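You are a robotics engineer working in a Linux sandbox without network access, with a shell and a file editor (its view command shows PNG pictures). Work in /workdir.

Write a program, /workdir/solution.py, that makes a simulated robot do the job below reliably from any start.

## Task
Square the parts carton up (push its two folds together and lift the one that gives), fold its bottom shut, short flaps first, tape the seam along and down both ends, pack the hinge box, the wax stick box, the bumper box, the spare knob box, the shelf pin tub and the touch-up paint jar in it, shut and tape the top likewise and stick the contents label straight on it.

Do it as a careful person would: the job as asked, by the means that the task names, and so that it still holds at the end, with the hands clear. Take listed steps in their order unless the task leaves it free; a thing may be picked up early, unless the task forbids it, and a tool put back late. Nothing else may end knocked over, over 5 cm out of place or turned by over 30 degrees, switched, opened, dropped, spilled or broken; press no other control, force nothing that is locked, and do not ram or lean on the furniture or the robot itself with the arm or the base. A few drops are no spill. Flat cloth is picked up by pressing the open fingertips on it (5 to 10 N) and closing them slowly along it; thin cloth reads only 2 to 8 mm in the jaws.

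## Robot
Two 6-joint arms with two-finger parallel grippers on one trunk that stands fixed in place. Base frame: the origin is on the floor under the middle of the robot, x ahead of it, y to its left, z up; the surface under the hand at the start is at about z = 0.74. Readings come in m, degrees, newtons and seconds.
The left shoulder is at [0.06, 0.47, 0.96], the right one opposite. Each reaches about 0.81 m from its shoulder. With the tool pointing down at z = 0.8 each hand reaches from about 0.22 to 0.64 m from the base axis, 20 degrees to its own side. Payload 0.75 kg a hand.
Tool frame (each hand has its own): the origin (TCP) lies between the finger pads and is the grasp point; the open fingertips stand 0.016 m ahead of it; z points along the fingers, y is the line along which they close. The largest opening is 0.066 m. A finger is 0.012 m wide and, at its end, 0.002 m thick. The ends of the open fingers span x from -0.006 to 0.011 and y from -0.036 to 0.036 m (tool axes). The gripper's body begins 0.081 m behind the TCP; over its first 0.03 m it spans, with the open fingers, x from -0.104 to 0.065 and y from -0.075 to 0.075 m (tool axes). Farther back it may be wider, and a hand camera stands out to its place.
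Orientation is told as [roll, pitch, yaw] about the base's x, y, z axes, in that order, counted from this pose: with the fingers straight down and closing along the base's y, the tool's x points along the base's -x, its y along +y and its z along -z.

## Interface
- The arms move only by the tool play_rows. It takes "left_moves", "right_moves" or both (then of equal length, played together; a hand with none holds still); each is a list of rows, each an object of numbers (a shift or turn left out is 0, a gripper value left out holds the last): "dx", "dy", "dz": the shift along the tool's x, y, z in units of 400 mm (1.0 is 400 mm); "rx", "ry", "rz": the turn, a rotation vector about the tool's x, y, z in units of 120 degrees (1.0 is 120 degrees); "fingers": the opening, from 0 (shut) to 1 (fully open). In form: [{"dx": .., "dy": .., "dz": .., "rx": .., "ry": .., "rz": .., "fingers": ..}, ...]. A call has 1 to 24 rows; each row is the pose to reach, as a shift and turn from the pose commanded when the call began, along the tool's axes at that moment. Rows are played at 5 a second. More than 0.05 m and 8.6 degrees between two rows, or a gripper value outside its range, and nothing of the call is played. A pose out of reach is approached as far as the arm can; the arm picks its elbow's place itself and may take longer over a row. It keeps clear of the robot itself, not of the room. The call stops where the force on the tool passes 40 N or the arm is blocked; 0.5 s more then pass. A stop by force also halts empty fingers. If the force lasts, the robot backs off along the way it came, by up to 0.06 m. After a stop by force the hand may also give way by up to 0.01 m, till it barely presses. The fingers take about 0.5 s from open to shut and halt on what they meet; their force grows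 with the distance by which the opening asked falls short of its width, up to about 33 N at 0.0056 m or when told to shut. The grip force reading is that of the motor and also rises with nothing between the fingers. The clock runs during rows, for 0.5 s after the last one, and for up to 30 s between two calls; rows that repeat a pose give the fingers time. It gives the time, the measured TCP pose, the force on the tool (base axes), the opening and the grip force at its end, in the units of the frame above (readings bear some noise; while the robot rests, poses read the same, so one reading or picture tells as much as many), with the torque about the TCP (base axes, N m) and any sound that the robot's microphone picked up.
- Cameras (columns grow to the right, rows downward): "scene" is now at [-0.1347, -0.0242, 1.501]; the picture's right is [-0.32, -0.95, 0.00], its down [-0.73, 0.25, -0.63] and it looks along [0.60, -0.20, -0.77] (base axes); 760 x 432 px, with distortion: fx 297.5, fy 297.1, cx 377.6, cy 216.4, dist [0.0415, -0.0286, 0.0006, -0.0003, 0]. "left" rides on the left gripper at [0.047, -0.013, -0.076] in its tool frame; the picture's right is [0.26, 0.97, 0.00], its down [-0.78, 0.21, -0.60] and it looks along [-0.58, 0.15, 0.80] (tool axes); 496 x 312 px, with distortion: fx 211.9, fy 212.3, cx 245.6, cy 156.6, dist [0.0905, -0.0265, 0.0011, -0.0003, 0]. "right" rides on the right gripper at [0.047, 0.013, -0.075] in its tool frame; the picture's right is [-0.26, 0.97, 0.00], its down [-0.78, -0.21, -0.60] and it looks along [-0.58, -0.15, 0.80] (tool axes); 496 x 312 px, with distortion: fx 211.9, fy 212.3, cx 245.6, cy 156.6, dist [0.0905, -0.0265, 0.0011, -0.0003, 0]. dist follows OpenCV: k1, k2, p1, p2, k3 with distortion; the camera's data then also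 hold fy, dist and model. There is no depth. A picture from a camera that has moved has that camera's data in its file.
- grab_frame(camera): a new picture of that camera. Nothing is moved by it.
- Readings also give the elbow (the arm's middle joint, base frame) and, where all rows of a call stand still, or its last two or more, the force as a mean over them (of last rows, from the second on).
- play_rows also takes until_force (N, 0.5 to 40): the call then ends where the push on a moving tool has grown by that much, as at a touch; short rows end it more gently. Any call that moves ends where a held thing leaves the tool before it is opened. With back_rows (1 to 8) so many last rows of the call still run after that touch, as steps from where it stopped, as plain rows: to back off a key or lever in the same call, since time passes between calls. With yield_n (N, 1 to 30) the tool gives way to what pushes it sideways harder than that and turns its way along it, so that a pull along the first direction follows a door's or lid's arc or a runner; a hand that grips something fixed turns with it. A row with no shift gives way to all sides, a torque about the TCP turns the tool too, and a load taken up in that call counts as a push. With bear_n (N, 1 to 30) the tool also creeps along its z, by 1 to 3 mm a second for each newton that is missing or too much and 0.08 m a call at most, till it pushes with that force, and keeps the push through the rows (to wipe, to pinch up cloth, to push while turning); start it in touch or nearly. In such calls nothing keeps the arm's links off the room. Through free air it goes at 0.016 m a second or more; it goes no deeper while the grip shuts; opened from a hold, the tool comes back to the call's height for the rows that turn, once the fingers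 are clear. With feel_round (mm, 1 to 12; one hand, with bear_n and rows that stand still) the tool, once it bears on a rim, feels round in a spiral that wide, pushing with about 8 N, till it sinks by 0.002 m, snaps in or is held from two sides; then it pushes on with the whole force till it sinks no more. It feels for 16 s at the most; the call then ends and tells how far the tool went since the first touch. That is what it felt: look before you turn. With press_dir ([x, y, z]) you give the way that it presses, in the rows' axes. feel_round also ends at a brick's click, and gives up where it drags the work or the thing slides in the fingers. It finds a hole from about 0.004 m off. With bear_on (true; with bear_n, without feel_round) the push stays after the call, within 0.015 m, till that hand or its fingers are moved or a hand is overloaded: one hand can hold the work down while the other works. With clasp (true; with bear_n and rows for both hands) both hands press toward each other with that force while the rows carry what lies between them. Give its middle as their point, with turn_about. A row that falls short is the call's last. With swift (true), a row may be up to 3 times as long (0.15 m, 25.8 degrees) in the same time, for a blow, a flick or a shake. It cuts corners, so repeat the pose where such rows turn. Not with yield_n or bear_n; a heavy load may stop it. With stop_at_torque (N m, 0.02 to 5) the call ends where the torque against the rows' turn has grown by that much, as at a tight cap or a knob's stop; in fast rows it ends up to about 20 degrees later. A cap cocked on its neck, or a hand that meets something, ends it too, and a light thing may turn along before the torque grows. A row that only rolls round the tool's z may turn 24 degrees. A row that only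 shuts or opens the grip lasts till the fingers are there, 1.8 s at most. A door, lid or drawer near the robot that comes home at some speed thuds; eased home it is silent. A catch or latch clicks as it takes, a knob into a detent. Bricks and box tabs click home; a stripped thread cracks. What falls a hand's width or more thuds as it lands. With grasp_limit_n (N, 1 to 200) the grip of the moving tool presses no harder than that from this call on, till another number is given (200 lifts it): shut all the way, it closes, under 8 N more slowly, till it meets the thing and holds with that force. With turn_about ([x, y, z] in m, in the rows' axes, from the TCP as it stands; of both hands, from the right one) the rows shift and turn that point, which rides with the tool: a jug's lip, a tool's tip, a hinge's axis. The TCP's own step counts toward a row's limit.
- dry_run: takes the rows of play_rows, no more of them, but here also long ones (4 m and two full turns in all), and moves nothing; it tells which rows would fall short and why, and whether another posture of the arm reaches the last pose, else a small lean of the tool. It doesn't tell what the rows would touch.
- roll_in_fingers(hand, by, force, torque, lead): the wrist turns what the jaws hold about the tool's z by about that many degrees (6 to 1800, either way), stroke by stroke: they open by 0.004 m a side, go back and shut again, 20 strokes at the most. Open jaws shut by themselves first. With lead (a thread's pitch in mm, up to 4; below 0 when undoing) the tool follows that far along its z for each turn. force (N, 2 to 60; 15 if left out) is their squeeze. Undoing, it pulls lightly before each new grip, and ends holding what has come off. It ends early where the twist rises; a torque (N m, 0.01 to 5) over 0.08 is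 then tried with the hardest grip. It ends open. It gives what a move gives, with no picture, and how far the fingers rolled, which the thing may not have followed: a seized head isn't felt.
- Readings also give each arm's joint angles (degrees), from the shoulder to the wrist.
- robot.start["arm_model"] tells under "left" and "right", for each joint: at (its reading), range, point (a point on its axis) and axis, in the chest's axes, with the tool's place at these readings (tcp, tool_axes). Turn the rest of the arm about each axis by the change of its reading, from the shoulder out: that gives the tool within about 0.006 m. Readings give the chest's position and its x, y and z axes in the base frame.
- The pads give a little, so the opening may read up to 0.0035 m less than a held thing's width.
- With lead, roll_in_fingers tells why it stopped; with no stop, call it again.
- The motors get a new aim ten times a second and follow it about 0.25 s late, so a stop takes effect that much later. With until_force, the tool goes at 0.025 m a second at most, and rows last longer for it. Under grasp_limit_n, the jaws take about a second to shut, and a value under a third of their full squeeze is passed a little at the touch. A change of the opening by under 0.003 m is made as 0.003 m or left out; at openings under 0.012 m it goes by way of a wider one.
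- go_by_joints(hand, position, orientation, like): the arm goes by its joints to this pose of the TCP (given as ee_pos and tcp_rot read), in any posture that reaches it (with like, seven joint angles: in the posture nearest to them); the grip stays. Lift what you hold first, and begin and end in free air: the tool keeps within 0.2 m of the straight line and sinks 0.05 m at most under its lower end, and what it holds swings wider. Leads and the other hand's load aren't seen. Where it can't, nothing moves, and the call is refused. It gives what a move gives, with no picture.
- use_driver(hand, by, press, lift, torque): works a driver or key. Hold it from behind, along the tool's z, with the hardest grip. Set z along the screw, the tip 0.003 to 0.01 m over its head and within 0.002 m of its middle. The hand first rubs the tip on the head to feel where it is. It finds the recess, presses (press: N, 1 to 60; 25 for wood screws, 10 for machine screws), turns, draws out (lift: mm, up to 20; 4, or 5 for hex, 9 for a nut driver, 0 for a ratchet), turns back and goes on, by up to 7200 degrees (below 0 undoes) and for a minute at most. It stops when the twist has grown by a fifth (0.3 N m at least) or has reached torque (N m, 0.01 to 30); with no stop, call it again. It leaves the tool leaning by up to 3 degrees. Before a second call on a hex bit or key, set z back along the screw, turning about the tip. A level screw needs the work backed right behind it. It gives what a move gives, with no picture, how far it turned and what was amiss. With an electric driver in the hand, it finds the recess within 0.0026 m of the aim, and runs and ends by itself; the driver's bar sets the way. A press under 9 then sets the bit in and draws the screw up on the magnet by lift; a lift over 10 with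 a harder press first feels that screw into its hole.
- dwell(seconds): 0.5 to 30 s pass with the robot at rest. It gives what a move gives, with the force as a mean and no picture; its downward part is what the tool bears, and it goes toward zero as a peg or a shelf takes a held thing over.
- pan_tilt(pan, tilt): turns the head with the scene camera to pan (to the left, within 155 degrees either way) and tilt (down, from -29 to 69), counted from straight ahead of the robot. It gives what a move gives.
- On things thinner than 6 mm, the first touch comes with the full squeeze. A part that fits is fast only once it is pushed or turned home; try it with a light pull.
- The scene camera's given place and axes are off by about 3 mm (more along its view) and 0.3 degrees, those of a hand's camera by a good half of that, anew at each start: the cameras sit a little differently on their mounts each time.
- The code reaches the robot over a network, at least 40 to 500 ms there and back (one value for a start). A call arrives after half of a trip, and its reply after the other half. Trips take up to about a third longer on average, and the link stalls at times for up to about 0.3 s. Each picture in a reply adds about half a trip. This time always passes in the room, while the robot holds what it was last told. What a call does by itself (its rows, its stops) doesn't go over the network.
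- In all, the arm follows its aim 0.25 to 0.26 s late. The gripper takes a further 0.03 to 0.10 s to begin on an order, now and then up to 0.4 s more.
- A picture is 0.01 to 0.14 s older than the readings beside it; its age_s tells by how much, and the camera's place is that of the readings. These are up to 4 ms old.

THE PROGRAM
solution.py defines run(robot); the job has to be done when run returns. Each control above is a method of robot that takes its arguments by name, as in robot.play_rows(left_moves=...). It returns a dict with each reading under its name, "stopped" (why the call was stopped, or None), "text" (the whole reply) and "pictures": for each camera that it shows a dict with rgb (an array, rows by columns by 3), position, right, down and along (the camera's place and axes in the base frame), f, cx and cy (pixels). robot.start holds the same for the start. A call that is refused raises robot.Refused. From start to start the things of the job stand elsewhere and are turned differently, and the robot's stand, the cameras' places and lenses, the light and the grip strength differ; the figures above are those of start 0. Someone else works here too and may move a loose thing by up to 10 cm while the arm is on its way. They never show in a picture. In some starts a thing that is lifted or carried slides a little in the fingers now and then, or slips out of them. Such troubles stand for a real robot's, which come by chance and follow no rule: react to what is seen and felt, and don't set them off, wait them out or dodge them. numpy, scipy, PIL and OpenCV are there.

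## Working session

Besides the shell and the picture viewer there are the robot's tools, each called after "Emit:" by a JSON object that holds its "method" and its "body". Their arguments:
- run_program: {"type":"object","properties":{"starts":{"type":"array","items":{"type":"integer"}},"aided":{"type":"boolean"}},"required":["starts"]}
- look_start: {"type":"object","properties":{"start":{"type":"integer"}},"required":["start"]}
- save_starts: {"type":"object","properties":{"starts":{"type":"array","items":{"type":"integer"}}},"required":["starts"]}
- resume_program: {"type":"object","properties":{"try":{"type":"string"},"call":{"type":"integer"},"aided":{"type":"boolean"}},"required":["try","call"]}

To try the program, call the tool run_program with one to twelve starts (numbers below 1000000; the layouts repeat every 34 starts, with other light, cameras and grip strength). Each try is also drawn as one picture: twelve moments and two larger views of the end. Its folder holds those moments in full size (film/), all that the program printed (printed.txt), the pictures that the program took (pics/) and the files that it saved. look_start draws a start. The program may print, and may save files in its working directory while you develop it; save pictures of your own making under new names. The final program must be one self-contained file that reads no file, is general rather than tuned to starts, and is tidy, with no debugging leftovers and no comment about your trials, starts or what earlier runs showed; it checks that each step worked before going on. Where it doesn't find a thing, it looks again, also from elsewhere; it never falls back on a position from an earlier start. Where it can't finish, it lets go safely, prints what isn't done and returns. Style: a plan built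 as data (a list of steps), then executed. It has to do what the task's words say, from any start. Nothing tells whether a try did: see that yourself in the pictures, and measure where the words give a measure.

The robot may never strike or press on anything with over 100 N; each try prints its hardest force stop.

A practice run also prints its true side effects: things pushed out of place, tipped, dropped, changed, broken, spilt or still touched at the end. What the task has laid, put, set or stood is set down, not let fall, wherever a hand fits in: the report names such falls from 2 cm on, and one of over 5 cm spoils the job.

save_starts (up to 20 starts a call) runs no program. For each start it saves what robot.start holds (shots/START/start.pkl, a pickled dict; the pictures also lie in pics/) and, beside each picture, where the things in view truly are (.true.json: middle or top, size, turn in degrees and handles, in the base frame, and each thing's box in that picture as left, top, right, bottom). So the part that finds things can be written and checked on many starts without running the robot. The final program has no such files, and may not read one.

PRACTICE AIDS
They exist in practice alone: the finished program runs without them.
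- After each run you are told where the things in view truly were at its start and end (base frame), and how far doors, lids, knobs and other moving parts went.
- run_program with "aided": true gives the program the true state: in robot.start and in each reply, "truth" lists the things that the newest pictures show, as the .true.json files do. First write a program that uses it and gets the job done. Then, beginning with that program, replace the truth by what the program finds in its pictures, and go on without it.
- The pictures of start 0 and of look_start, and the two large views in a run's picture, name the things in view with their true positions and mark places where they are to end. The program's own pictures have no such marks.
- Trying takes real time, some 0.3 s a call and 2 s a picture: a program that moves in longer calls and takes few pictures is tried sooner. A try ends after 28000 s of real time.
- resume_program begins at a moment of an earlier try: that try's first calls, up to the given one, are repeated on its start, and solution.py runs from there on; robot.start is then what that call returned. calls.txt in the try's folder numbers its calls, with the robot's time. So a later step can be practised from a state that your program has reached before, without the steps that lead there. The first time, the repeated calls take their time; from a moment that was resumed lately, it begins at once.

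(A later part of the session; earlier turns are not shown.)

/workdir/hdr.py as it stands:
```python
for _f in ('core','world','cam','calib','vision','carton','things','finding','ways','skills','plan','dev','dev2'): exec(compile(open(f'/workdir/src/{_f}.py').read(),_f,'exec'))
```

View /workdir/runs/103_start32/film.png

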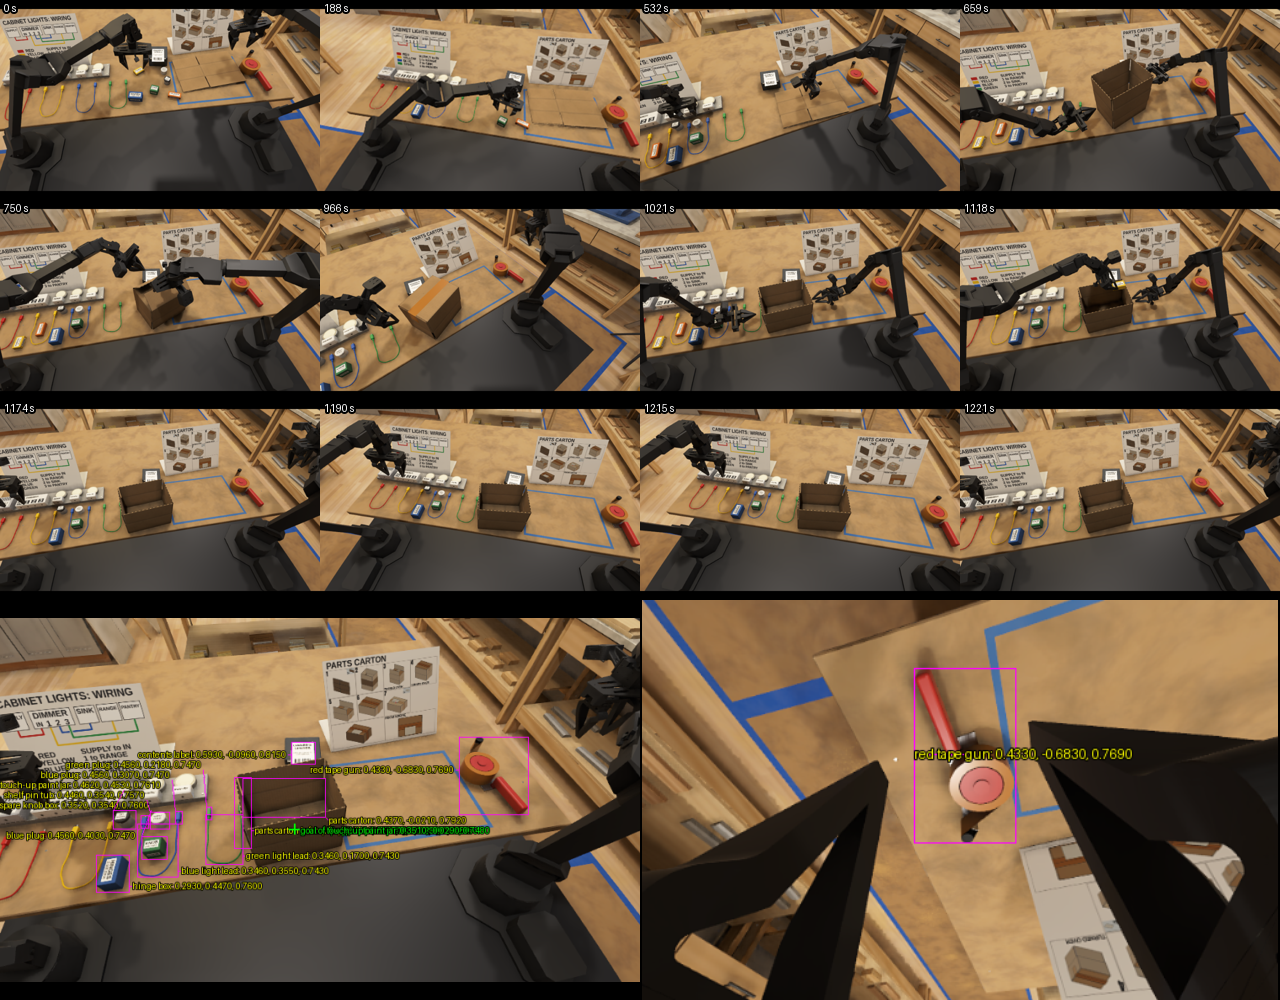

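```bash
cd /workdir && grep -n "finds no grip" -B70 -A25 src/skills.py | sed -n 1,220p
```

```text
184-            raise Trouble(f"the {name} does not keep its place")
185-        _, near, at, up = self.pick_way(seen, grip)
186-        slant = seen.size[1] * (1 / grip[1][1, 1] - 1) * 1.6
187-        self.go(hand, *near, fingers=seen.fingers(0.02 + slant))
188-        self.settle(hand)
189-        if not self.go(hand, *at, step=0.012):
190-            self.go(hand, *raised(at, 0.004), step=0.012)
191-        self.settle(hand, 0.003, 1)
192-        show(self, hand, 'pick')  # DEV
193-        there = self.doubted == name or filling(seen, self.look(hand)) > 0.45; print('  there', name, there)
194-        width, self.doubted = (self.grip(hand, 0), None) if there else (0.0, name)
195-        print('  width', width)  # DEV
196-        if not min(seen.size[:2 if seen.round else 3]) - 0.0035 - 0.002 * seen.round < width < seen.size[1] + 0.006 + slant:
197-            self.grip(hand, 1)
198-            self.go(hand, *up)
199-            raise Trouble(f"the fingers missed the {name}")
200-        del self.things[name]
201-        self.held[hand], self.arm[hand].load, self.carried[hand] = seen.balls(grip), (0.6, np.zeros(3)), (seen, grip)
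202-        self.go(hand, *up, step=0.02)
203-        self.check_holding(hand)
204-        return seen, grip
205-
206-    def check_holding(self, hand):
207-        if self.arm[hand].opening < 0.012:
208-            self.let_go(hand)
209-            raise Slipped(f"something slipped out of the {hand} hand")
210-
211-    def lower(self, hand, pose):
212-        """Set what the hand holds down at the pose; after a stop the arm may have backed off, so it goes down again, less far."""
213-        if not any(self.go(hand, *raised(pose, up), step=0.007) for up in (0, 0.004, 0.009)):
214-            self.go(hand, *raised(pose, 0.016), step=0.007)
215-
216-    def set_down(self, hand, item, grip):
217-        hover, near, at, up = self.pick_way(item, grip)
218-        self.make_ready(hand, [up, at, hover])
219-        self.go(hand, *raised(at, 0.015))
220-        self.settle(hand)
221-        self.check_holding(hand)
222-        self.lower(hand, raised(at, -0.002))
223-        self.let_go(hand)
224-        self.grip(hand, (self.arm[hand].opening + 0.014) / FULL_OPENING)
225-        self.trace({hand: [near, hover]})
226-        self.note_item(item)
227-
228-    def can_be_packed(self, item):
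229-        return self.ranked_grips(L, item, packing_grips(item)[:1])[0][0] > 0.006
230-
231-    def free_spot(self, hand, item, grip, places, yaws, margin, suits):
232-        """The item at the first of the places where it can be set down, and which suits it."""
233-        stack = stacked(self.blocks((item.name, "bench")))
234-        for place in places:
235-            for yaw in yaws:
236-                spot = Item(item.name, place, yaw, item.size)
237-                outline = np.vstack([spot.points(), place + np.outer((1, -1), heading(yaw + 90)) * (item.size[1] / 2 + 0.009)])
238-                if (self.clutter.room(outline) > margin and distances(outline, stack).min() > 0.025
239-                        and self.rate_grip(hand, spot, grip) > 0.008 and suits(spot)):
240-                    return spot
241-        return None
242-
243-    def move_item(self, hand, name, grips, *where):
244-        """Bring an item to a free spot; the arguments after its grips are those of free_spot."""
245-        spots = []
246-
247-        def choose(item):
248-            for rating, held, grip in self.ranked_grips(hand, item, grips(item))[:8]:
249-                spots.append(rating > 0.002 - 0.003 * min(self.awkward[name], 3) and self.free_spot(hand, held, grip, *where))
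250-                if spots[-1]:
251-                    print('  grip', hand, round(rating, 4), round(held.yaw), turn_of(grip[1] @ DOWN).round(), spots[-1].foot, spots[-1].yaw)  # DEV
252-                    return held, grip
253-            self.awkward[name] += 1
254:            raise OutOfReach(f"the {hand} hand finds no grip on the {name}")
255-
256-        _, grip = self.pick(hand, name, choose)
257-        self.set_down(hand, spots[-1], grip)
258-
259-    def aside(self):
260-        """The items that stand out of the way of the work on the carton."""
261-        return [item for item in self.items.values() if item.foot[1] > 0.30]
262-
263-    def leaves_all_in_reach(self, spot):
264-        known, self.things[spot.name] = self.things[spot.name], spot.blocks()
265-        near = [item for item in self.aside() if item.name != spot.name and np.linalg.norm(item.foot - spot.foot) < 0.17]
266-        good = all(map(self.can_be_packed, [spot] + near))
267-        self.things[spot.name] = known
268-        return good
269-
270-    def bring_nearer(self, name):
271-        """Bring an item that the left hand cannot take well to the middle of the bench."""
272-        self.map_bench()
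273-        item = self.items[name]
274-        ways = [(R, square_grips, 0.004), (L, slanting_grips, 0), (R, slanting_grips, 0)]
275-        hand, grips, _ = max(ways, key=lambda way: self.ranked_grips(way[0], item, way[1](item))[0][0] + way[2])
276-        middle = vec(0.36, 0.02, TABLE) if hand == R else vec(0.42, 0.1, TABLE)
277-        places = sorted((middle + vec(x, y, 0) for x in np.arange(-0.08, 0.14, 0.02) for y in np.arange(-0.1, 0.16, 0.02)),
278-                        key=lambda p: np.linalg.norm(p - middle))
279-        self.move_item(hand, name, grips, places, (0, 180, 40, -140, -45, 135, 90, -90), 0.012,
```

```bash
cd /workdir && sed -n 1,184p src/skills.py
```

```text
# ---------------------------------------------------------------- getting one's bearings

class Surveyor(Planner):
    lifted = cramped = False
    doubted = None

    def __init__(self, robot):
        super().__init__(robot)
        self.head, self.items, self.packed, self.carried = None, {}, [], {}
        self.carton = self.placed = self.placed_for = None
        self.awkward, self.lost = dict.fromkeys(ITEMS, 0), set(ITEMS)

    def scene(self, pan=-10, tilt=52):
        if self.head != (pan, tilt):
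            self.call("pan_tilt", pan=pan, tilt=tilt)
            self.call("dwell", seconds=0.5)
            self.head = pan, tilt
        return self.look("scene")

    def rest(self, *hands):
        """Take the arms out of the head camera's view, unless they hold or press something."""
        for hand in hands or HANDS:
            busy = self.held[hand] is not None or self.arm[hand].push.any()
            if not busy and np.linalg.norm(self.target(hand)[0] - REST[hand][0]) > 0.03:
                self.transfer(hand, ik(hand, *REST[hand]))

    def calibrate(self):
        """Find the errors of the joints, mounts and cameras from views of the taped rectangle."""
        self.swing(REST, {L: 1, R: 1})
        shots = [("scene", self.scene(*head), None) for head in ((-50, 58), (15, 50), (-20, 52))]
        mark = find_mark(shots[-1][1])
        for hand in HANDS:
            for p, angles in CALIBRATION_POSES[hand]:
                self.swing({hand: (vec(*p), aim(*angles))})
                self.call("dwell", seconds=0.5)
                shots.append((hand, self.picture(hand), self.arm[hand].q))
            self.swing({hand: REST[hand]})
        fit, support = fit_calibration(shots, mark)
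        print(support, fit["mark"])  # DEV
        if min(support[L], support[R]) < 3:
            raise Trouble("the hand cameras see too little of the marked work place")
        self.use_calibration(fit)

    def use_calibration(self, fit):
        self.fit = fit  # DEV
        MOUNT.update(fit["mount"])
        self.camera_fix, self.mark = fit["camera"], vec(*fit["mark"], TABLE)
        for hand, arm in self.arm.items():
            arm.goal, arm.offset = arm.goal + fit["offset"][hand], fit["offset"][hand]
        self.things["next work place"] = [block(self.mark + vec(0.32, 1.0, 0.14), (0.2, 0.7, 0.28)),
                                          block(self.mark + vec(0.15, 0.935, 0.035), (0.125, 0.67, 0.07))]

    def map_bench(self):
        self.rest()
        views = [self.scene(35), self.scene(10)]
        self.clutter = Clutter(views, self.mark)
        return views[-1]

    def survey(self):
        """Find all the things of the job, and the bare places on the bench."""
        view = self.map_bench()
        self.things["card"] = [find_card(view, self.mark)]
        self.see_feeder()
        self.note_items(view, ITEMS)
        self.see_gun()
        self.see_flat()
        self.look_for_lost()

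    def search(self, what, find, fit, pans):
        """Find a thing with the head camera, if need be from other directions and with the arms out of the way."""
        for pan, least in zip(pans, (0.72, 0.66, 0.6)):
            view = self.scene(pan)
            thing, score = find(view)
            thing, share = fit(thing, [view])
            check(self, what, thing, score, share)  # DEV
            if score > 0.3 and share > least:
                return thing
            self.rest()
        raise Trouble(f"cannot find the {what}")

    def see_feeder(self):
        self.feeder = self.search("label", lambda view: find_label(view, (0.35, self.mark[1] + 0.17), (0.8, self.mark[1] + 0.65)),
                                  fit_label, (0, 10, -10))
        self.things.update(feeder=self.feeder.blocks(), label=self.feeder.label_blocks())
        return self.feeder

    def see_gun(self):
        self.gun = self.search("tape gun", lambda view: find_gun(view, (0.18, -1.05), (0.85, self.mark[1] - 0.1)), fit_gun, (-35, -45, -25))
        self.things["gun"] = self.gun.blocks()
        return self.gun

    def see_flat(self):
        """Find the carton lying flat or, once its fold has been lifted, opened by any angle."""
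        def find(view):
            flat, score = find_flat(view, (0.12, -0.85), (0.8, 0.2))
            return flat, max(score, self.lifted)

        def fit(flat, views):
            tubes = [seek_carton(lying_tube(self.flat, angle), *views) for angle in (85, 65, 45, 18) if self.lifted]
            return best_fit([fit_flat(flat, views)] + [(flattened(tube), share - 0.06) for tube, share in tubes if tube.shear < 83])

        self.flat = self.search("carton", find, fit, (-20, -30, -10))
        self.things["carton"] = (self.flat if self.flat.angle < 10 else lying_tube(self.flat, self.flat.angle)).blocks()
        return self.flat

    def note_item(self, item):
        self.items[item.name], self.things[item.name] = item, item.blocks()

    def all_but(self, name):
        """The blocks of the things that an item on the bench can neither be in nor on."""
        K = self.carton
        inside = [block(K.centre, (LENGTH, WIDTH, HEIGHT), rot(Z, K.yaw))] if K and K.stance == UPRIGHT else []
        return self.blocks((name, "robot", "bench", "label", "carton")) + inside

    def note_items(self, view, names, least=0.15):
        """Note where the picture shows the items, unless they are seen, or may be hidden, where they are known to be."""
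        for name in names:
            known = None if name in self.lost else self.items[name]
            item, sure = find_item(name, view, self.mark + vec(-0.18, -0.05, 0), (0.72, 0.8), self.all_but(name))
            check(self, name, item, sure, filling(known, view) if known else -1)  # DEV
            if known is not None and (np.linalg.norm(item.foot - known.foot) < 0.012 or likeness(known, view) > min(sure, 0.45)
                                      or view.sees(known.points(), self.blocks((name, "bench"))).mean() < 0.4):
                continue
            if sure > (0.3 if item.round else least):
                self.note_item(item)
                self.lost.discard(name)

    def look_for_lost(self):
        """The left hand's camera looks from above for the items that the head camera does not show."""
        for y in (self.mark[1] + 0.36, 0.45, self.mark[1] + 0.15):
            if self.lost:
                view = self.view_from(L, vec(0.34, y, 1.1), vec(0.42, y, TABLE))
                self.note_items(view, [name for name in ITEMS if name in self.lost], 0.3)
        if self.lost:
            raise Trouble(f"cannot find the {min(self.lost)}")


# ---------------------------------------------------------------- moving the items

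class Handler(Surveyor):
    @staticmethod
    def pick_way(item, grip):
        p, axes = placed(grip, item.foot, rot(Z, item.yaw))
        return [(p - back * axes[:, 2], axes) for back in (0.08, 0.035, 0)] + [(p + 0.06 * Z, axes)]

    def rate_grip(self, hand, item, grip):
        return self.rate(hand, self.pick_way(item, grip), item.fingers(0.02), (item.name, "bench"))

    def ranked_grips(self, hand, item, grips):
        """(rating, the item as seen from the end that is gripped, grip), best first."""
        options = [(min(self.rate_grip(hand, held, grip), 0.014) - 0.004 * (1 + grip[1][2, 2]) - 0.02 * (1 - grip[1][1, 1])
                    - 0.00001 * abs(wrap(held.yaw)), held, grip) for held in item.symmetries() for grip in grips]
        return sorted(options, key=lambda option: -option[0])

    def see_item(self, hand, known):
        """Find an item with a hand's camera, near where it is known to be."""
        view = self.look(hand)
        seen, sure = find_item(known.name, view, known.foot - 0.13, known.foot + 0.13, self.all_but(known.name))
        check(self, known.name, seen, sure, filling(known, view))  # DEV
        if (sure < 0.25 or np.linalg.norm(seen.foot - known.foot) > 0.04) and filling(known, view) > 0.7:
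            seen = Item(known.name, known.foot, known.yaw, known.size)
        elif sure < 0.2:
            self.lost.add(known.name)
            raise Missing(f"the {known.name} is not where it was")
        self.note_item(seen)
        self.lost.discard(known.name)
        return seen

    def pick(self, hand, name, choose):
        """Pick an item up; choose(item) gives the item as it is to be gripped, and the grip.

        If the camera does not show the item between the fingers, they stay open; at the next try they feel for it."""
        for _ in range(4):
            item, grip = choose(self.items[name])
            self.make_ready(hand, self.pick_way(item, grip), 1)
            self.settle(hand)
            seen = self.see_item(hand, self.items[name])
            seen.yaw = item.yaw + (0 if item.round else wrap(seen.yaw - item.yaw, 90 if name == KNOB else 180))
            if np.linalg.norm(seen.foot - item.foot) < 0.012 and abs(seen.yaw - item.yaw) < 12:
                break
        else:
            raise Trouble(f"the {name} does not keep its place")
```

```bash
cd /workdir && sed -n 279,345p src/skills.py; grep -n "def pack" -A95 src/skills.py | sed -n 1,260p
```

```text
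        self.move_item(hand, name, grips, places, (0, 180, 40, -140, -45, 135, 90, -90), 0.012,
                       lambda spot: self.ranked_grips(L, spot, square_grips(spot))[0][0] > 0.01)
        if hand == R:
            self.rest(R)

    def set_aside(self, name):
        item = self.items[name]
        if self.ranked_grips(L, item, square_grips(item))[0][0] < 0.007:
            self.bring_nearer(name)
        places = [vec(x, y, TABLE) for x in np.arange(0.28, 0.54, 0.015) for y in np.arange(0.315, 0.72, 0.005)]
        places = sorted((p for p in places if self.clutter.room([p]) > 0.03), key=lambda p: 0.03 * p[1] + 0.01 * p[0] - self.clutter.room([p]))
        self.move_item(L, name, square_grips, places, (0, 180), 0.003, self.leaves_all_in_reach)

    def clear_one(self):
        """Set aside the nearest item that is in the way of the work on the carton."""
        waiting = [item for item in self.items.values() if item not in self.aside()]
        if waiting:
            self.set_aside(min(waiting, key=lambda item: (self.awkward[item.name], np.linalg.norm(item.foot - MOUNT[L][0]))).name)
            self.note_items(self.scene(10), [item.name for item in self.items.values() if item not in self.aside()])


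# ---------------------------------------------------------------- squaring and carrying the carton

NOT_CARTON = ("carton", "bench")
CLASP_FINGERS, SHUT = {L: 0, R: 0.85}, {L: 0, R: 0}


class Erector(Handler):
    def note_carton(self, carton):
        self.carton, self.things["carton"] = carton, carton.blocks()
        return carton

    def see_carton(self):
        for pan, least in ((-10, 0.8), (-10, 0.8), (5, 0.78), (-25, 0.76)):
            carton, share = seek_carton(self.carton, self.scene(pan))
            check(self, "carton", carton, share)  # DEV
            if share > least:
                return self.note_carton(carton)
            self.rest()
        raise Trouble(f"cannot find the carton {self.carton.stance}")

    def get_ready(self, see, ways, fingers):
        """Bring the hands to the first poses of ways(thing), and again if the thing has been moved meanwhile."""
        thing = see()
        for _ in range(4):
            planned = ways(thing)
            for hand in planned:
                self.make_ready(hand, planned[hand], fingers[hand])
            thing = see()
            if all(np.linalg.norm(ways(thing)[hand][0][0] - planned[hand][0][0]) < 0.012 for hand in planned):
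                for hand in planned:
                    if np.linalg.norm(self.target(hand)[0] - planned[hand][0][0]) > 0.02:
                        self.make_ready(hand, planned[hand], fingers[hand])
                return thing
        raise Trouble("the carton does not keep its place")

    def squaring_ratings(self, flat):
        tube = lying_tube(flat)
        yield self.clearance(flat.surface()) - 0.005
        yield self.clearance(Carton(flat.at(-0.145), flat.yaw, LYING, shear=-45).surface()) - 0.005
        left, right = squaring_ways(flat)
        yield self.rate(L, left, 0, NOT_CARTON)
        yield self.rate(R, sum(right, []), 1, NOT_CARTON)
        yield self.rate_both(joined(beside((tube.centre, tube.yaw, 90)), clasp(tube.centre, tube.yaw, 90)),
                             CLASP_FINGERS, NOT_CARTON)

    def slide_flat(self):
728:    def packing_ratings(self, K):
729-        yield self.clearance(K.surface()) - 0.005
730-        yield self.room_on_bench(K)
731-        for item in map(self.items.get, BERTHS):
732-            yield max(self.rate_berth(K, item, grip) for grip in packing_grips(item))
733-        stage = carry_stages(K, K)[0]
734-        yield self.rate_both(joined(beside(stage), clasp(*stage)), CLASP_FINGERS, NOT_CARTON)
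735-
736-    def bring_to_packing_place(self):
737-        places = places_round(0.36, 0, -78, (-0.048, 0.04, -0.075, 0.05), (0, 6, -6, 12, -12, 18))
738-        self.relocate(self.packing_ratings, *self.best_place(self.packing_ratings, places, UPRIGHT))
739-
740:    def packing_grip(self, item):
741-        """The item as it is to be gripped, and the grip; None if the left hand cannot bring it from its place to its berth."""
742-        grips = [grip for grip in packing_grips(item) if self.rate_berth(self.carton, item, grip) > 0.002]
743-        options = [option for grip in grips for option in self.ranked_grips(L, item, [grip])[:1] if option[0] > 0]
744-        return max(options, key=lambda option: min(option[0], 0.005))[1:] if options else None
745-
746:    def pack(self, name):
747-        def choose(item):
748-            choice = self.packing_grip(item)
749-            if choice is None:
750-                raise OutOfReach(f"the left hand cannot bring the {name} into the carton")
751-            return choice
752-
753-        try:
754-            if self.packing_grip(self.items[name]) is None:
755-                self.set_aside(name)
756-            self.put_in(*self.pick(L, name, choose))
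757-        except Missing as trouble:
758-            print("Looking into the carton, as", trouble)
759-        K = self.carton
760-        share = share_inside(self.items[name], K, self.view_from(L, K.at(0, 0, 0.27), K.at(0, 0, -0.08))); print('  inside', share); in_carton(self, name)
761-        if share < 0.55:
762-            raise Trouble(f"the {name} is not in the carton")
763-        self.things.pop(name, None)
764-        self.lost.discard(name)
765-        self.packed.append(name)
766-
767-    def lower_in(self, way):
768-        """Lower the held item between the flaps; if something is in the way, go up again."""
769-        self.go(L, *way[0])
770-        self.settle(L)
771-        for pose in way[1:3]:
772-            if not self.go(L, *pose, step=0.012) or self.lag(L) > 0.016:
773-                show(self, L, 'blocked')  # DEV
774-                self.go(L, vec(*self.target(L)[0][:2], way[0][0][2]), step=0.015)
775-                return False
776-            self.settle(L, 0.002, 2); show(self, L, 'in')
777-        return True
778-
779-    def put_in(self, item, grip):
780-        for inset in (0.25, 0.45, 0.05):
781-            K = self.get_ready(self.see_placed_carton, lambda K: {L: packing_way(K, item, grip, inset)}, {L: None})
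782-            way = packing_way(K, item, grip, inset)
783-            self.check_holding(L)
784-            if self.lower_in(way):
785-                break
786-        else:
787-            raise Trouble(f"the way into the carton is blocked for the {item.name}")
788-        if not self.trace({L: way[3:]}, step=0.006):
789-            self.lower(L, way[-1])
790-        self.settle(L, 0.003, 1); show(self, L, 'at')
791-        self.check_holding(L)
792-        self.let_go(L)
793-        self.grip(L, item.fingers(0.01))
794-        self.go(L, *raised(way[-1], 0.03), step=0.012)
795-        self.go(L, *raised(way[-1], way[0][0][2] - way[-1][0][2]))
796-
797-
798-LABEL_TURNS = (-55, -60, -50, -65, -45, -70, -40, -35, -30, -25)
799-LABEL_PLACES = {L: places_round(0.355, -0.15, -56, (-0.012, 0.067, -0.09, 0.065), (-5, 0, -10, -15)),
800-                R: places_round(0.365, -0.1, -96, (-0.048, 0.04, -0.09, 0.11), (0, -6, 6, -12, 12))}
801-
802-
803-class Labeller(Packer):
804-    pincher = L
805-
806-    def best_turn(self, K):
807-        """How well the label can be brought onto the carton, and with the fingers turned how far from its length."""
808-        def ratings(turn):
809-            yield self.rate(hand, laying_way(K, hand, turn), 0, skip)
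810-            yield self.rate(hand, pinching_way(self.feeder, hand, turn), 0.35, skip, K.blocks()) + 0.002
811-
812-        hand, skip = self.pincher, NOT_CARTON + ("label",)
813-        return best_of(LABEL_TURNS, ratings, 0.014)
814-
815-    def label_ratings(self, K):
816-        presser = OTHER[self.pincher]
817-        yield min(self.clearance(K.surface()) - 0.005, self.room_on_bench(K))
818-        yield self.rate(presser, dab_way(K, presser, 0.046) + dab_way(K, presser, -0.048), 0.7, NOT_CARTON)
819-        yield self.best_turn(K)[0]
820-
821-    def bring_to_labelling_place(self):
822-        """The left hand is to lay the label on, or the right one where that reaches better."""
823-        self.rest()
824-        self.see_feeder()
825-        found = {}
826-        for self.pincher, places in LABEL_PLACES.items():
827-            self.placed_for = None
828-            found[self.pincher] = self.best_place(self.label_ratings, places, UPRIGHT)
829-            if found[self.pincher][0] > 0.006:
830-                break
831-        self.pincher = max(found, key=lambda hand: found[hand][0])
832-        self.relocate(self.label_ratings, *found[self.pincher])
833-
834-    def take_label(self):
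835-        """Put the carton where the label can be laid on it, and peel the label off the feeder."""
836-        if self.held[self.pincher] is not None:
837-            return
838-        self.bring_to_labelling_place()
839-        hand, K = self.pincher, self.see_placed_carton()
840-        _, self.turn = self.best_turn(K)
841-        print('  turn', hand, self.turn)  # DEV
```

```bash
cd /workdir && cat /tmp/w/j.py; echo ------; cat /tmp/w/cv.py; echo ------; tail -40 runs/103_start32/calls.txt | cut -c1-220; ls runs/103_start32/pics | tail -30
```

```text
"""offline job from a kept state: exec, then g=load(start,time)"""
import os,sys
src=open('/workdir/mock.py').read().split("os.makedirs('/tmp/mock'")[0]; exec(src)
os.makedirs('/tmp/mock',exist_ok=True);os.chdir('/tmp/mock')
exec(open('/workdir/hdr.py').read()); import builtins; dprint=print; print=builtins.print
def load(n,t):
    os.environ['START']=str(n); return job(Mock(n,str(t)))
def kept(run,n,step):
    return load(n,[l for l in open('/workdir/cache/index.txt') if l.startswith(f'{run}_start{n} ') and l.split()[7]==str(step)][-1].split()[4])
------
exec(open('/tmp/w/j.py').read())
from PIL import Image
def draw(im,v,P,edges,c=(255,0,255),k=1):
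    for a,b in edges:
        px=v.project(np.linspace(P[a],P[b],8))
        if (px>-500).all(): cv2.polylines(im,[(((px+.5)*k-.5)*16).astype(np.int32)],False,c,1,cv2.LINE_AA,4)
class G: pass
def getview(f):
    d=pickle.load(open(f,'rb')); v=View.__new__(View); v.__dict__.update(d['view']); s=Sight(v,d['balls']); s.truth=d['truth']; s.pose=d['pose']; s.camera=d['camera']; return s
def truecarton(v):
    g=G(); g.fresh=T=v.truth; c,u,a,m,th=box_truth(g,False)
    stance=LYING if abs(a[2])<.5 else ON_FLAPS if c[2]>.84 else UPRIGHT; end='top' if stance==UPRIGHT else 'bottom'
    fl=[np.mean([T[n]['now'] for n in (f'{s} {end} flap' for s in ss) if n in T] or [84]) for ss in (('left','right'),('front','back'))]
    K=Carton(c,azimuth(u),stance,fl); return Carton(c,azimuth(u),stance,fl,(90-th)*np.sign(np.cross(K.up,u)@m))
def crop(v,P,k=4,pad=15):
    px=v.project(P); lo=np.maximum(px.min(0)-pad,0).astype(int); hi=(px.max(0)+pad).astype(int)
    return cv2.resize(v.rgb,None,fx=k,fy=k,interpolation=cv2.INTER_CUBIC),(slice(lo[1]*k,hi[1]*k),slice(lo[0]*k,hi[0]*k))
def dots(im,v,K,k,c):
    w,at,n=edge_points(v,K.points(),K.edges(),K.blocks())
    for p in at: cv2.circle(im,tuple((((p+.5)*k-.5)*16).astype(int).tolist()),16,c,-1,cv2.LINE_AA,4)
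def sheet(ims,f='/tmp/a.png',cols=3):
    h=max(i.shape[0] for i in ims); w=max(i.shape[1] for i in ims); o=np.zeros((h*((len(ims)+cols-1)//cols),w*min(cols,len(ims)),3),np.uint8)
    for n,i in enumerate(ims): o[n//cols*h:n//cols*h+i.shape[0],n%cols*w:n%cols*w+i.shape[1]]=i
    Image.fromarray(o).save(f)
------
530 1148.1 s dwell
531 1148.4 s grab_frame
532 1149.0 s grab_frame
533 1157.7 s play_rows
534 1163.3 s play_rows
535 1165.8 s play_rows
536 1167.3 s pan_tilt
537 1168.6 s dwell
538 1168.9 s grab_frame
539 1171.8 s pan_tilt
540 1173.1 s dwell
541 1173.4 s grab_frame
542 1173.9 s grab_frame
543 1177.9 s pan_tilt
544 1179.2 s dwell
545 1179.5 s grab_frame
546 1182.4 s pan_tilt
547 1183.6 s dwell
548 1183.9 s grab_frame
549 1184.5 s grab_frame
550 1188.7 s pan_tilt
551 1190.0 s dwell
552 1190.3 s grab_frame
553 1192.9 s pan_tilt
554 1194.2 s dwell
555 1194.4 s grab_frame
556 1195.0 s grab_frame
557 1201.5 s pan_tilt
558 1202.8 s dwell
559 1203.1 s grab_frame
560 1206.3 s pan_tilt
561 1207.6 s dwell
562 1207.9 s grab_frame
563 1208.5 s grab_frame
564 1213.9 s pan_tilt
565 1215.2 s dwell
566 1215.5 s grab_frame
567 1219.5 s pan_tilt
568 1220.7 s dwell
569 1221.0 s grab_frame
572_scene.json
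572_scene.png
578_scene.json
578_scene.png
581_scene.json
581_scene.png
582_scene.json
582_scene.png
585_scene.json
585_scene.png
588_scene.json
588_scene.png
589_scene.json
589_scene.png
592_scene.json
592_scene.png
595_scene.json
595_scene.png
596_scene.json
596_scene.png
599_scene.json
599_scene.png
602_scene.json
602_scene.png
603_scene.json
603_scene.png
606_scene.json
606_scene.png
609_scene.json
609_scene.png
```

```bash
cd /workdir && sed -n 690,728p src/skills.py; grep -n "def packing_grips" -A50 src/ways.py; cat src/plan.py
```

```text
        if self.taped == K.stance:
            return
        self.rest(L)
        self.take_gun()
        way = sum(tape_ways(K, self.gun_grip), [])
        self.glide(R, way[0])
        self.make_ready(R, way)
        K = self.get_ready(self.see_placed_carton, lambda K: {L: hold_way(K)}, {L: 1})
        self.press(hold_way(K), 1)
        self.note_carton(K.with_flaps(90, 90))
        K = self.see_carton()
        self.start_strip(K)
        self.lift_off(L)
        self.press(side_hold_way(K), 0)
        self.finish_strip(K)
        self.taped = K.stance
        self.lift_off(L)
        self.return_gun()

    def check_tape(self):
        """Each hand's camera looks at its end of the strip."""
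        self.rest(L)
        K = self.see_carton()
        for hand, side in ((R, 1), (L, -1)):
            view = self.view_from(hand, K.at(side * 0.27, 0, 0.12), K.at(side * 0.1, 0, -0.02))
            places = [(side * along, 0.002) for along in (0.01, 0.04, 0.07, 0.1)] + [(side * 0.124, up) for up in (-0.012, -0.022, -0.032)]
            print('  tape', [round(tape_contrast(view, K, side * .124, -d / 100), 1) for d in range(1, 8)])  # DEV
            if any(tape_contrast(view, K, *place) < 0.15 for place in places):
                self.taped, self.tape_force = None, min(self.tape_force + 1.5, 8)
                raise Trouble("the tape does not run along the whole seam and down both ends")


# ---------------------------------------------------------------- packing and labelling

class Packer(Sealer):
    def rate_berth(self, K, item, grip):
        return self.rate(L, packing_way(K, item, grip), item.fingers(0.01), NOT_CARTON + (item.name,))

    def packing_ratings(self, K):


# ---------------------------------------------------------------- the plan

class Job(Labeller):
    def empty_hands(self):
        """Stop pressing, and put down what the hands hold."""
        for hand in HANDS:
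            if self.arm[hand].push.any():
                self.lift_off(hand)
        if "gun" not in self.things and self.held[R] is not None:
            self.return_gun()
        for hand, (item, grip) in self.carried.items():
            if item.name not in self.things and item.name not in self.packed and self.held[hand] is not None:
                self.set_down(hand, item, grip)

    def look_round(self):
        """Find the loose items again."""
        loose = [name for name in self.items if name not in self.packed]
        for name in loose:
            self.note_item(self.items[name])
        if loose:
            self.note_items(self.scene(10), loose)
        if self.gun_home and self.held[R] is None:
            self.see_fallen_gun()
        if self.items and self.held[L] is None:
            self.look_for_lost()

    def look_for_carton(self, before):
        """Find the carton again, as it is thought to be or as it was before."""
        if before is not None:
            view = self.scene()
            carton, share = best_fit(seek_carton(guess, view) for guess in (before, self.carton))
            check(self, "carton", carton, share)  # DEV
            self.note_carton(carton if share > 0.8 else before)

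    def attempt(self, action, *arguments):
        """Whatever goes wrong in an action, the job must get the chance to let go safely."""
        try:
            action(self, *arguments)
        except Exception as trouble:
            print("Trouble:", trouble if isinstance(trouble, Trouble) else repr(trouble))
            self.cramped |= isinstance(trouble, OutOfReach)
            if not isinstance(trouble, Trouble): import traceback; print('CRASH', traceback.format_exc()); builtins.print('CRASH', repr(trouble))  # DEV
            return False
        return True

    def carry_out(self, step):
        """Do a step; after any trouble, clear the hands, look again and start it anew."""
        before, self.cramped = self.carton, False
        for _ in range(step.tries):
            if all(self.attempt(*action) for action in step.actions):
                return True
            for action in ((Job.empty_hands,), (Job.rest,), (Job.look_round,), (Job.look_for_carton, before)):
                self.attempt(*action)
        return False


Step = namedtuple("Step", "what actions tries vital", defaults=(4, True))


def closing(end, stance):
    place = Job.bring_to_closing_place, stance
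    return [Step(f"fold the {end} shut, short flaps first", [place, (Job.fold, "short"), (Job.fold, "long")]),
            Step(f"tape the {end}", [place, (Job.tape,), (Job.check_tape,)], 5),
            Step("put the tape gun back", [(Job.restore_gun,)], 2, vital=False)]


PLAN = [
    Step("calibrate the arms and cameras", [(Job.calibrate,)], 2),
    Step("find the things", [(Job.survey,)]),
    *(Step("set the items aside", [(Job.clear_one,)], 5) for _ in ITEMS),
    Step("square the carton up", [(Job.slide_flat,), (Job.square,), (Job.check_square,)], 5),
    Step("stand the carton bottom up", [(Job.bring_to_closing_place, ON_FLAPS)]),
    *closing("bottom", ON_FLAPS),
    Step("turn the carton over", [(Job.bring_to_packing_place,)]),
    *(Step(f"pack the {name}", [(Job.bring_to_packing_place,), (Job.pack, name)], 5) for name in BERTHS),
    *closing("top", UPRIGHT),
    Step("lay the label on", [(Job.take_label,), (Job.lay_label,)]),
    Step("press the label on, straight", [(Job.press_label,)], 2),
]


def run(robot):
    MOUNT.update(NOMINAL)
    job = Job(robot)
    left = []
    for step in PLAN:
        if any(missed.vital for missed in left) or not job.carry_out(step):
            left.append(step)
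    job.attempt(Job.rest)
    print("Not done: " + "; ".join(dict.fromkeys(step.what for step in left)) if left else "The carton is packed, taped and labelled.")
```

```bash
cd /workdir && grep -n "packing_grips\|def square_grips\|def slanting_grips\|def packing_way\|^BERTHS" src/*.py; grep -n "^BERTHS" -B3 -A75 src/things.py src/ways.py | cut -c1-220 | sed -n 1,120p; grep -n "def best_place" -B5 -A60 src/skills.py
```

```text
src/skills.py:229:        return self.ranked_grips(L, item, packing_grips(item)[:1])[0][0] > 0.006
src/skills.py:732:            yield max(self.rate_berth(K, item, grip) for grip in packing_grips(item))
src/skills.py:742:        grips = [grip for grip in packing_grips(item) if self.rate_berth(self.carton, item, grip) > 0.002]
src/things.py:56:BERTHS = {WAX: Berth(-0.066, -0.079, 0.004, 0.007, (-12, -6), 0.0225), BUMPERS: Berth(0.072, 0.086, -0.008, 0.007, (36, 42), -0.016),
src/things.py:61:def packing_grips(item):
src/things.py:65:def square_grips(item):
src/things.py:69:def slanting_grips(item):
src/ways.py:182:def packing_way(K, item, grip, inset=0.25):
src/things.py-53-
src/things.py-54-
src/things.py-55-Berth = namedtuple("Berth", "first last across level tilts offset")
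src/things.py:56:BERTHS = {WAX: Berth(-0.066, -0.079, 0.004, 0.007, (-12, -6), 0.0225), BUMPERS: Berth(0.072, 0.086, -0.008, 0.007, (36, 42), -0.016),
src/things.py-57-          HINGES: Berth(0.002, 0.002, -0.042, 0.006, (8, 14, 20), 0), JAR: Berth(-0.025, -0.025, 0.042, 0.005, (4, 11, 17), 0),
src/things.py-58-          TUB: Berth(0.042, 0.025, 0.042, 0.006, (20, 26), 0), KNOB: Berth(0.002, 0.002, -0.042, 0.046, (8, 14, 21), 0)}
src/things.py-59-
src/things.py-60-
src/things.py-61-def packing_grips(item):
src/things.py-62-    return [item.grip(tilt, BERTHS[item.name].offset) for tilt in BERTHS[item.name].tilts]
src/things.py-63-
src/things.py-64-
src/things.py-65-def square_grips(item):
src/things.py-66-    return [item.grip(tilt) for tilt in (0, 15, -15, 28, -28, 40, 50)]
src/things.py-67-
src/things.py-68-
src/things.py-69-def slanting_grips(item):
src/things.py-70-    """Grips for the edge of an arm's reach: the item rights itself between the fingers."""
src/things.py-71-    return [(p + abs(side) * 0.0002 * Z, rot(Z, turn) @ rot(X, side) @ axes)
src/things.py-72-            for p, axes in map(item.grip, (20, 35, 48, 60)) for turn in (-30, -15, 0, 15, 30) for side in (-14, 0, 14)]
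src/things.py-73-
src/things.py-74-
src/things.py-75-LABEL, LABEL_LEVEL, LABEL_ACROSS = vec(0.114, 0.076), TABLE + 0.075, 0.044
src/things.py-76-PINCH = vec(-0.047, 0.013, 0)
src/things.py-77-
src/things.py-78-
src/things.py-79-class Feeder:
src/things.py-80-    """The label feeder, given by the middle of its label and the direction from the label's free edge inward."""
src/things.py-81-
src/things.py-82-    def __init__(self, middle, yaw, level):
src/things.py-83-        self.middle, self.yaw, self.axes = vec(*middle[:2], level), yaw, rot(Z, yaw)
src/things.py-84-
src/things.py-85-    def blocks(self):
src/things.py-86-        return [block(self.middle + self.axes @ vec(0.026, 0, -0.0375), (0.12, 0.12, 0.075), self.axes)]
src/things.py-87-
src/things.py-88-    def label_blocks(self):
src/things.py-89-        return [block(self.middle, (*LABEL, 0.002), self.axes)]
src/things.py-90-
src/things.py-91-
src/things.py-92-ROLLER, HUB, RIM, GUN_LEVEL = vec(0.2355, -0.0348, 0), vec(0.128, 0.0286, 0.024), vec(0.128, 0.0795, -0.029), TABLE + 0.029
src/things.py-93-GUN_RED = np.vstack([ring(HUB, 0.0353)] + [corners(block((0.0075, 0, 0), (0.1245, *size))) for size in ((0.018, 0.027), (0.011, 0.034))])
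src/things.py-94-GUN_ROLL = np.vstack([ring(HUB * [1, 1, side], 0.0525) for side in (1, -1)])
src/things.py-95-GUN_HULL = np.vstack([GUN_ROLL * [1, 1, 0.029 / 0.024], GUN_RED[18:], corners(block(ROLLER, (0.025, 0.025, 0.05)))])
src/things.py-96-GUN_GRIP = (vec(0.056, 0, 0.003), aim(0, 90, 180))
src/things.py-97-GUN_BALLS = np.array([(x, 0, 0, 0.018) for x in np.linspace(-0.05, 0.08, 6)]
src/things.py-98-                     + [(*(HUB * [1, 1, 0] + 0.025 * heading(a)), 0.03) for a in range(0, 360, 60)]
src/things.py-99-                     + [(0.2376, -0.0348, z, 0.0125) for z in (-0.016, 0, 0.016)] + [(0.2, -0.02, 0, 0.02)])
src/things.py-100-
src/things.py-101-
src/things.py-102-def in_tool(balls, grip):
src/things.py-103-    return np.column_stack([(balls[:, :3] - grip[0]) @ grip[1], balls[:, 3]])
src/things.py-104-
src/things.py-105-
src/things.py-106-GUN_HELD = in_tool(GUN_BALLS, GUN_GRIP)
src/things.py-107-
src/things.py-108-
src/things.py-109-GUN_RESTS = (0, 0), (-90, -21), (-90, 47), (90, 7), (180, 0)
src/things.py-110-
src/things.py-111-
src/things.py-112-class Gun:
src/things.py-113-    """The tape gun on the bench: the middle of its handle, a level direction, its roll about that and its spin about its own axle.
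src/things.py-114-
src/things.py-115-    It belongs on its side, with neither roll nor spin; after a fall it may stand on edge or lie on its other side."""
src/things.py-116-
src/things.py-117-    def __init__(self, handle, yaw, roll=0, spin=0):
src/things.py-118-        self.yaw, self.roll, self.spin = yaw, roll, spin
src/things.py-119-        self.axes = rot(Z, yaw) @ rot(X, roll) @ rot(Z, spin)
src/things.py-120-        self.handle = vec(*handle[:2], TABLE - (GUN_HULL @ self.axes[2]).min())
src/things.py-121-
src/things.py-122-    def at(self, points):
src/things.py-123-        return self.handle + points @ self.axes.T
src/things.py-124-
src/things.py-125-    def blocks(self):
src/things.py-126-        return [block(self.handle + self.axes @ centre, size, self.axes)
src/things.py-127-                for centre, size in ((vec(0.01, 0, 0), (0.14, 0.02, 0.036)), (vec(0.165, 0.017, 0), (0.17, 0.125, 0.058)))]
415-
416-    def room_on_bench(self, K):
417-        """A rating of how far the carton keeps from the leads of the next work place."""
418-        return 0.008 + 0.3 * (self.clutter.bare_to - K.surface()[:, 1].max())
419-
420:    def best_place(self, ratings, places, stance, anyway=False):
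421-        """The rating of the best of the places, and the carton there; or the carton as it is, if it stands well."""
422-        K = self.see_carton()
423-        if not anyway and not self.cramped and K.stance == stance and self.stands_well(ratings):
424-            return np.inf, K
425-        rating, goal = best_of((Carton(*at, stance, K.flaps if K.stance == stance else (0, 0)) for at in places),
426-                               lambda goal: one_by_one(ratings(goal), self.carry_ratings(K, goal)), 0.014)
427-        there = goal is not None and K.stance == stance and np.linalg.norm(goal.centre - K.centre) < 0.004 and abs(goal.yaw - K.yaw) < 2
428-        return rating, K if there and not anyway else goal
429-
430-    def relocate(self, ratings, rating, goal):
431-        if rating < -0.004:
432-            raise OutOfReach("there is no place for the carton that both hands can reach")
433-        if goal is not self.carton:
434-            print('  goal', goal.centre, goal.yaw)  # DEV
435-            self.carry(goal)
436-        self.placed, self.placed_for, self.cramped = goal, ratings, False
437-
438-    def carry(self, goal):
439-        """Clasp the carton between both hands, lift it, turn it about its length and set it down at the goal."""
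440-        K = self.get_ready(self.see_carton, lambda K: carry_ways(carry_stages(K, goal)), CLASP_FINGERS)
441-        (first, *over, last), force = carry_stages(K, goal), CARRIES[K.stance, goal.stance].force
442-        self.trace(clasp(*first, gap=0.014))
443-        for hand in HANDS:
444-            self.settle(hand)
445-        self.trace(joined(clasp(*first, gap=0.001), clasp(*first, force=force)), step=0.007); show(self, L); show(self, R); carton(self)
446-        self.trace(clasp(*over[0], force=force), step=0.015); box_truth(self)
447-        self.trace(joined(*(clasp(*stage, force=force) for stage in over[1:])), step=0.015, turn=5); show(self, L); show(self, R); box_truth(self)
448-        self.trace(clasp(last[0] + 0.012 * Z, *last[1:], force=force), step=0.015)
449-        self.trace(clasp(last[0] - 0.004 * Z, *last[1:], force=force), step=0.006)
450-        self.note_carton(goal)
451-        skew = 0.0
452-        for _ in range(3 if goal.stance == ON_FLAPS and goal.flaps[0] < 30 else 0):
453-            if abs(self.see_carton().shear) < 1.2:
454-                break
455-            skew = np.clip(skew + self.carton.shear, -8, 8)
456-            self.trace(clasp(*last, force=force, skew=skew))
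457-        self.trace(joined(clasp(*last, skew=skew), clasp(*last, gap=0.012, skew=skew), beside(last)), step=0.008)
458-        self.see_carton()
459-
460-
461-# ---------------------------------------------------------------- shutting and taping
462-
463-FOLD_TO = {"short": 140, "long": 86}
464-
465-
466-class Sealer(Erector):
467-    jammed = gun_home = taped = None
468-    tape_force = 6
469-
470-    def closing_ratings(self, K):
471-        """Among other things the elbow should stay bent: in a stretched arm, the joints' friction reads as a great force."""
472-        yield self.clearance(K.surface()) - 0.005
473-        way = sum(tape_ways(K, GUN_GRIP), [])
474-        yield self.reach(R, way) - 0.005
475-        yield 0.001 * (min(np.degrees(ik(R, *pose[:2])[2] - ELBOW_LEAN) for pose in way) - 42)
476-        yield self.rate(L, side_hold_way(K), 0, NOT_CARTON)
477-        holding = arm_balls(L, ik(L, *side_hold_way(K)[-1][:2]), 0)
478-        yield min(gap_between(holding, arm_balls(R, q, 0.022, GUN_HELD)) for q in postures_for(R, way[8:])[0][1][::2]) - 0.003
479-        held, self.held[R] = self.held[R], GUN_HELD
480-        rating = min(self.rate(R, part, 0.33, NOT_CARTON + ("gun",)) + spare for part, spare in ((way[:5], 0.016), (way[4:], 0)))
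```

```bash
cd /workdir && grep -n "def rate" -B2 -A42 src/world.py src/core.py | cut -c1-220 | sed -n 1,150p; grep -n "def joint_margin" -A16 src/*.py; grep "start32 \|start66 " cache/index.txt | head
```

```text
src/world.py-161-        return room
src/world.py-162-
src/world.py:163:    def rate(self, hand, way, fingers, skip=(), more=()):
src/world.py-164-        """How much room there is along a way, a degree to a joint's limit counting as 1.5 mm."""
src/world.py-165-        try:
src/world.py-166-            margin, path = postures_for(hand, way)[0]
src/world.py-167-        except OutOfReach:
src/world.py-168-            return -1.0
src/world.py-169-        room = self.gauge(hand, fingers * FULL_OPENING, skip, False, more)
src/world.py-170-        return min(0.0015 * margin, *map(room, path[::-2] + path[:1]))
src/world.py-171-
src/world.py-172-    @staticmethod
src/world.py-173-    def reach(hand, way):
src/world.py-174-        """Like rate, for the joints alone."""
src/world.py-175-        try:
src/world.py-176-            return 0.0015 * postures_for(hand, way)[0][0]
src/world.py-177-        except OutOfReach:
src/world.py-178-            return -1.0
src/world.py-179-
src/world.py:180:    def rate_both(self, ways, fingers, skip=()):
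src/world.py-181-        """Like rate, for both hands moving in step."""
src/world.py-182-        least = min(self.rate(hand, ways[hand], fingers[hand], skip) for hand in HANDS)
src/world.py-183-        for poses in zip(*(ways[hand] for hand in HANDS)) if least > 0 else ():
src/world.py-184-            for as_read in (False, True):
src/world.py-185-                least = min(least, 0.004 + gap_between(*(self.balls(hand, ik(hand, *pose[:2]), fingers[hand] * FULL_OPENING, as_read)
src/world.py-186-                                                         for hand, pose in zip(HANDS, poses))))
src/world.py-187-        return least
src/world.py-188-
src/world.py-189-    def clearance(self, points):
src/world.py-190-        return float(distances(points, stacked(self.blocks(("bench", "carton")))).min())
src/world.py-191-
src/world.py-192-    def transfer(self, hand, q, fingers=None):
src/world.py-193-        """Bring the arm to joint angles q through free air."""
src/world.py-194-        arm = self.arm[hand]
src/world.py-195-        if fingers is not None and fingers * FULL_OPENING < arm.opening - 0.003:
src/world.py-196-            self.grip(hand, fingers, 2)
src/world.py-197-        room = self.gauge(hand, arm.opening if fingers is None else fingers * FULL_OPENING)
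src/world.py-198-        for count in (0, 30, 80, 80):
src/world.py-199-            ends = [(self.balls(hand, s)[0], min(room(s), 0.03) - 0.003) for s in (arm.goal, q)]
src/world.py-200-
src/world.py-201-            def fits(s):
src/world.py-202-                centres = self.balls(hand, s)[0]
src/world.py-203-                return room(s) >= min([0.03] + [least + 0.15 * np.abs(centres - end).max() for end, least in ends])
src/world.py-204-
src/world.py-205-            def free(a, b):
src/world.py-206-                n = int(np.abs(self.balls(hand, a)[0] - self.balls(hand, b)[0]).max() / 0.015 + np.abs(a - b).max() / 0.2) + 2
src/world.py-207-                return all(fits(a + (b - a) * k / n) for k in sorted(range(1, n), key=lambda k: -(k & -k)))
src/world.py-208-
src/world.py-209-            way = shortest_way([arm.goal, q] + list(filter(fits, way_points(hand, arm.goal, q, self.rng, count))), free)
src/world.py-210-            if way and all(self.leg(hand, b, fingers) for b in way[1:]):
src/world.py-211-                return
src/world.py-212-        raise Trouble(f"the {hand} arm finds no free way")
src/world.py-213-
src/world.py-214-    def leg(self, hand, q, fingers):
src/world.py-215-        """Go straight by the joints; where the wrist is nearly straight, rows cannot tell the joints' way."""
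src/world.py-216-        path = self.swing_path(hand, q)
src/world.py-217-        bent = [abs(s[4]) > 0.2 for s in [self.arm[hand].goal] + path]
src/world.py-218-        first = 0
src/world.py-219-        while first < len(path):
src/world.py-220-            last = first + 1
src/world.py-221-            if bent[first] and bent[last]:
src/world.py-222-                while last < len(path) and bent[last + 1]:
src/core.py:202:def joint_margin(q):
src/core.py-203-    """Degrees left to the nearest joint limit, full stretch or straight wrist. The last degrees of the elbow add little reach."""
src/core.py-204-    bend = q[2] - ELBOW_LEAN
src/core.py-205-    left = min((q - JOINT_RANGE[:, 0]).min(), (JOINT_RANGE[:, 1] - q).min(), bend - 0.12, 0.045 + 0.88 * bend ** 2, abs(q[4]) - 0.1)
src/core.py-206-    return float(np.degrees(left))
src/core.py-207-
src/core.py-208-
src/core.py-209-def joint_torques(hand, q, force, at):
src/core.py-210-    points, axes, _ = chain(hand, q)
src/core.py-211-    return np.cross(axes, at - points) @ force
src/core.py-212-
src/core.py-213-
src/core.py-214-def sag(hand, q, load):
src/core.py-215-    """How far the soft joints give under the arm's own weight and a load (newtons, place in the tool frame)."""
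src/core.py-216-    points, _, (p, R) = chain(hand, q)
src/core.py-217-    own = (joint_torques(hand, q, -5.5 * Z, points[2]) * [0, 1, 0, 0, 0, 0]
src/core.py-218-           + joint_torques(hand, q, -6.9 * Z, (points[2] + points[3]) / 2) * [0, 1, 1, 0, 0, 0]
```

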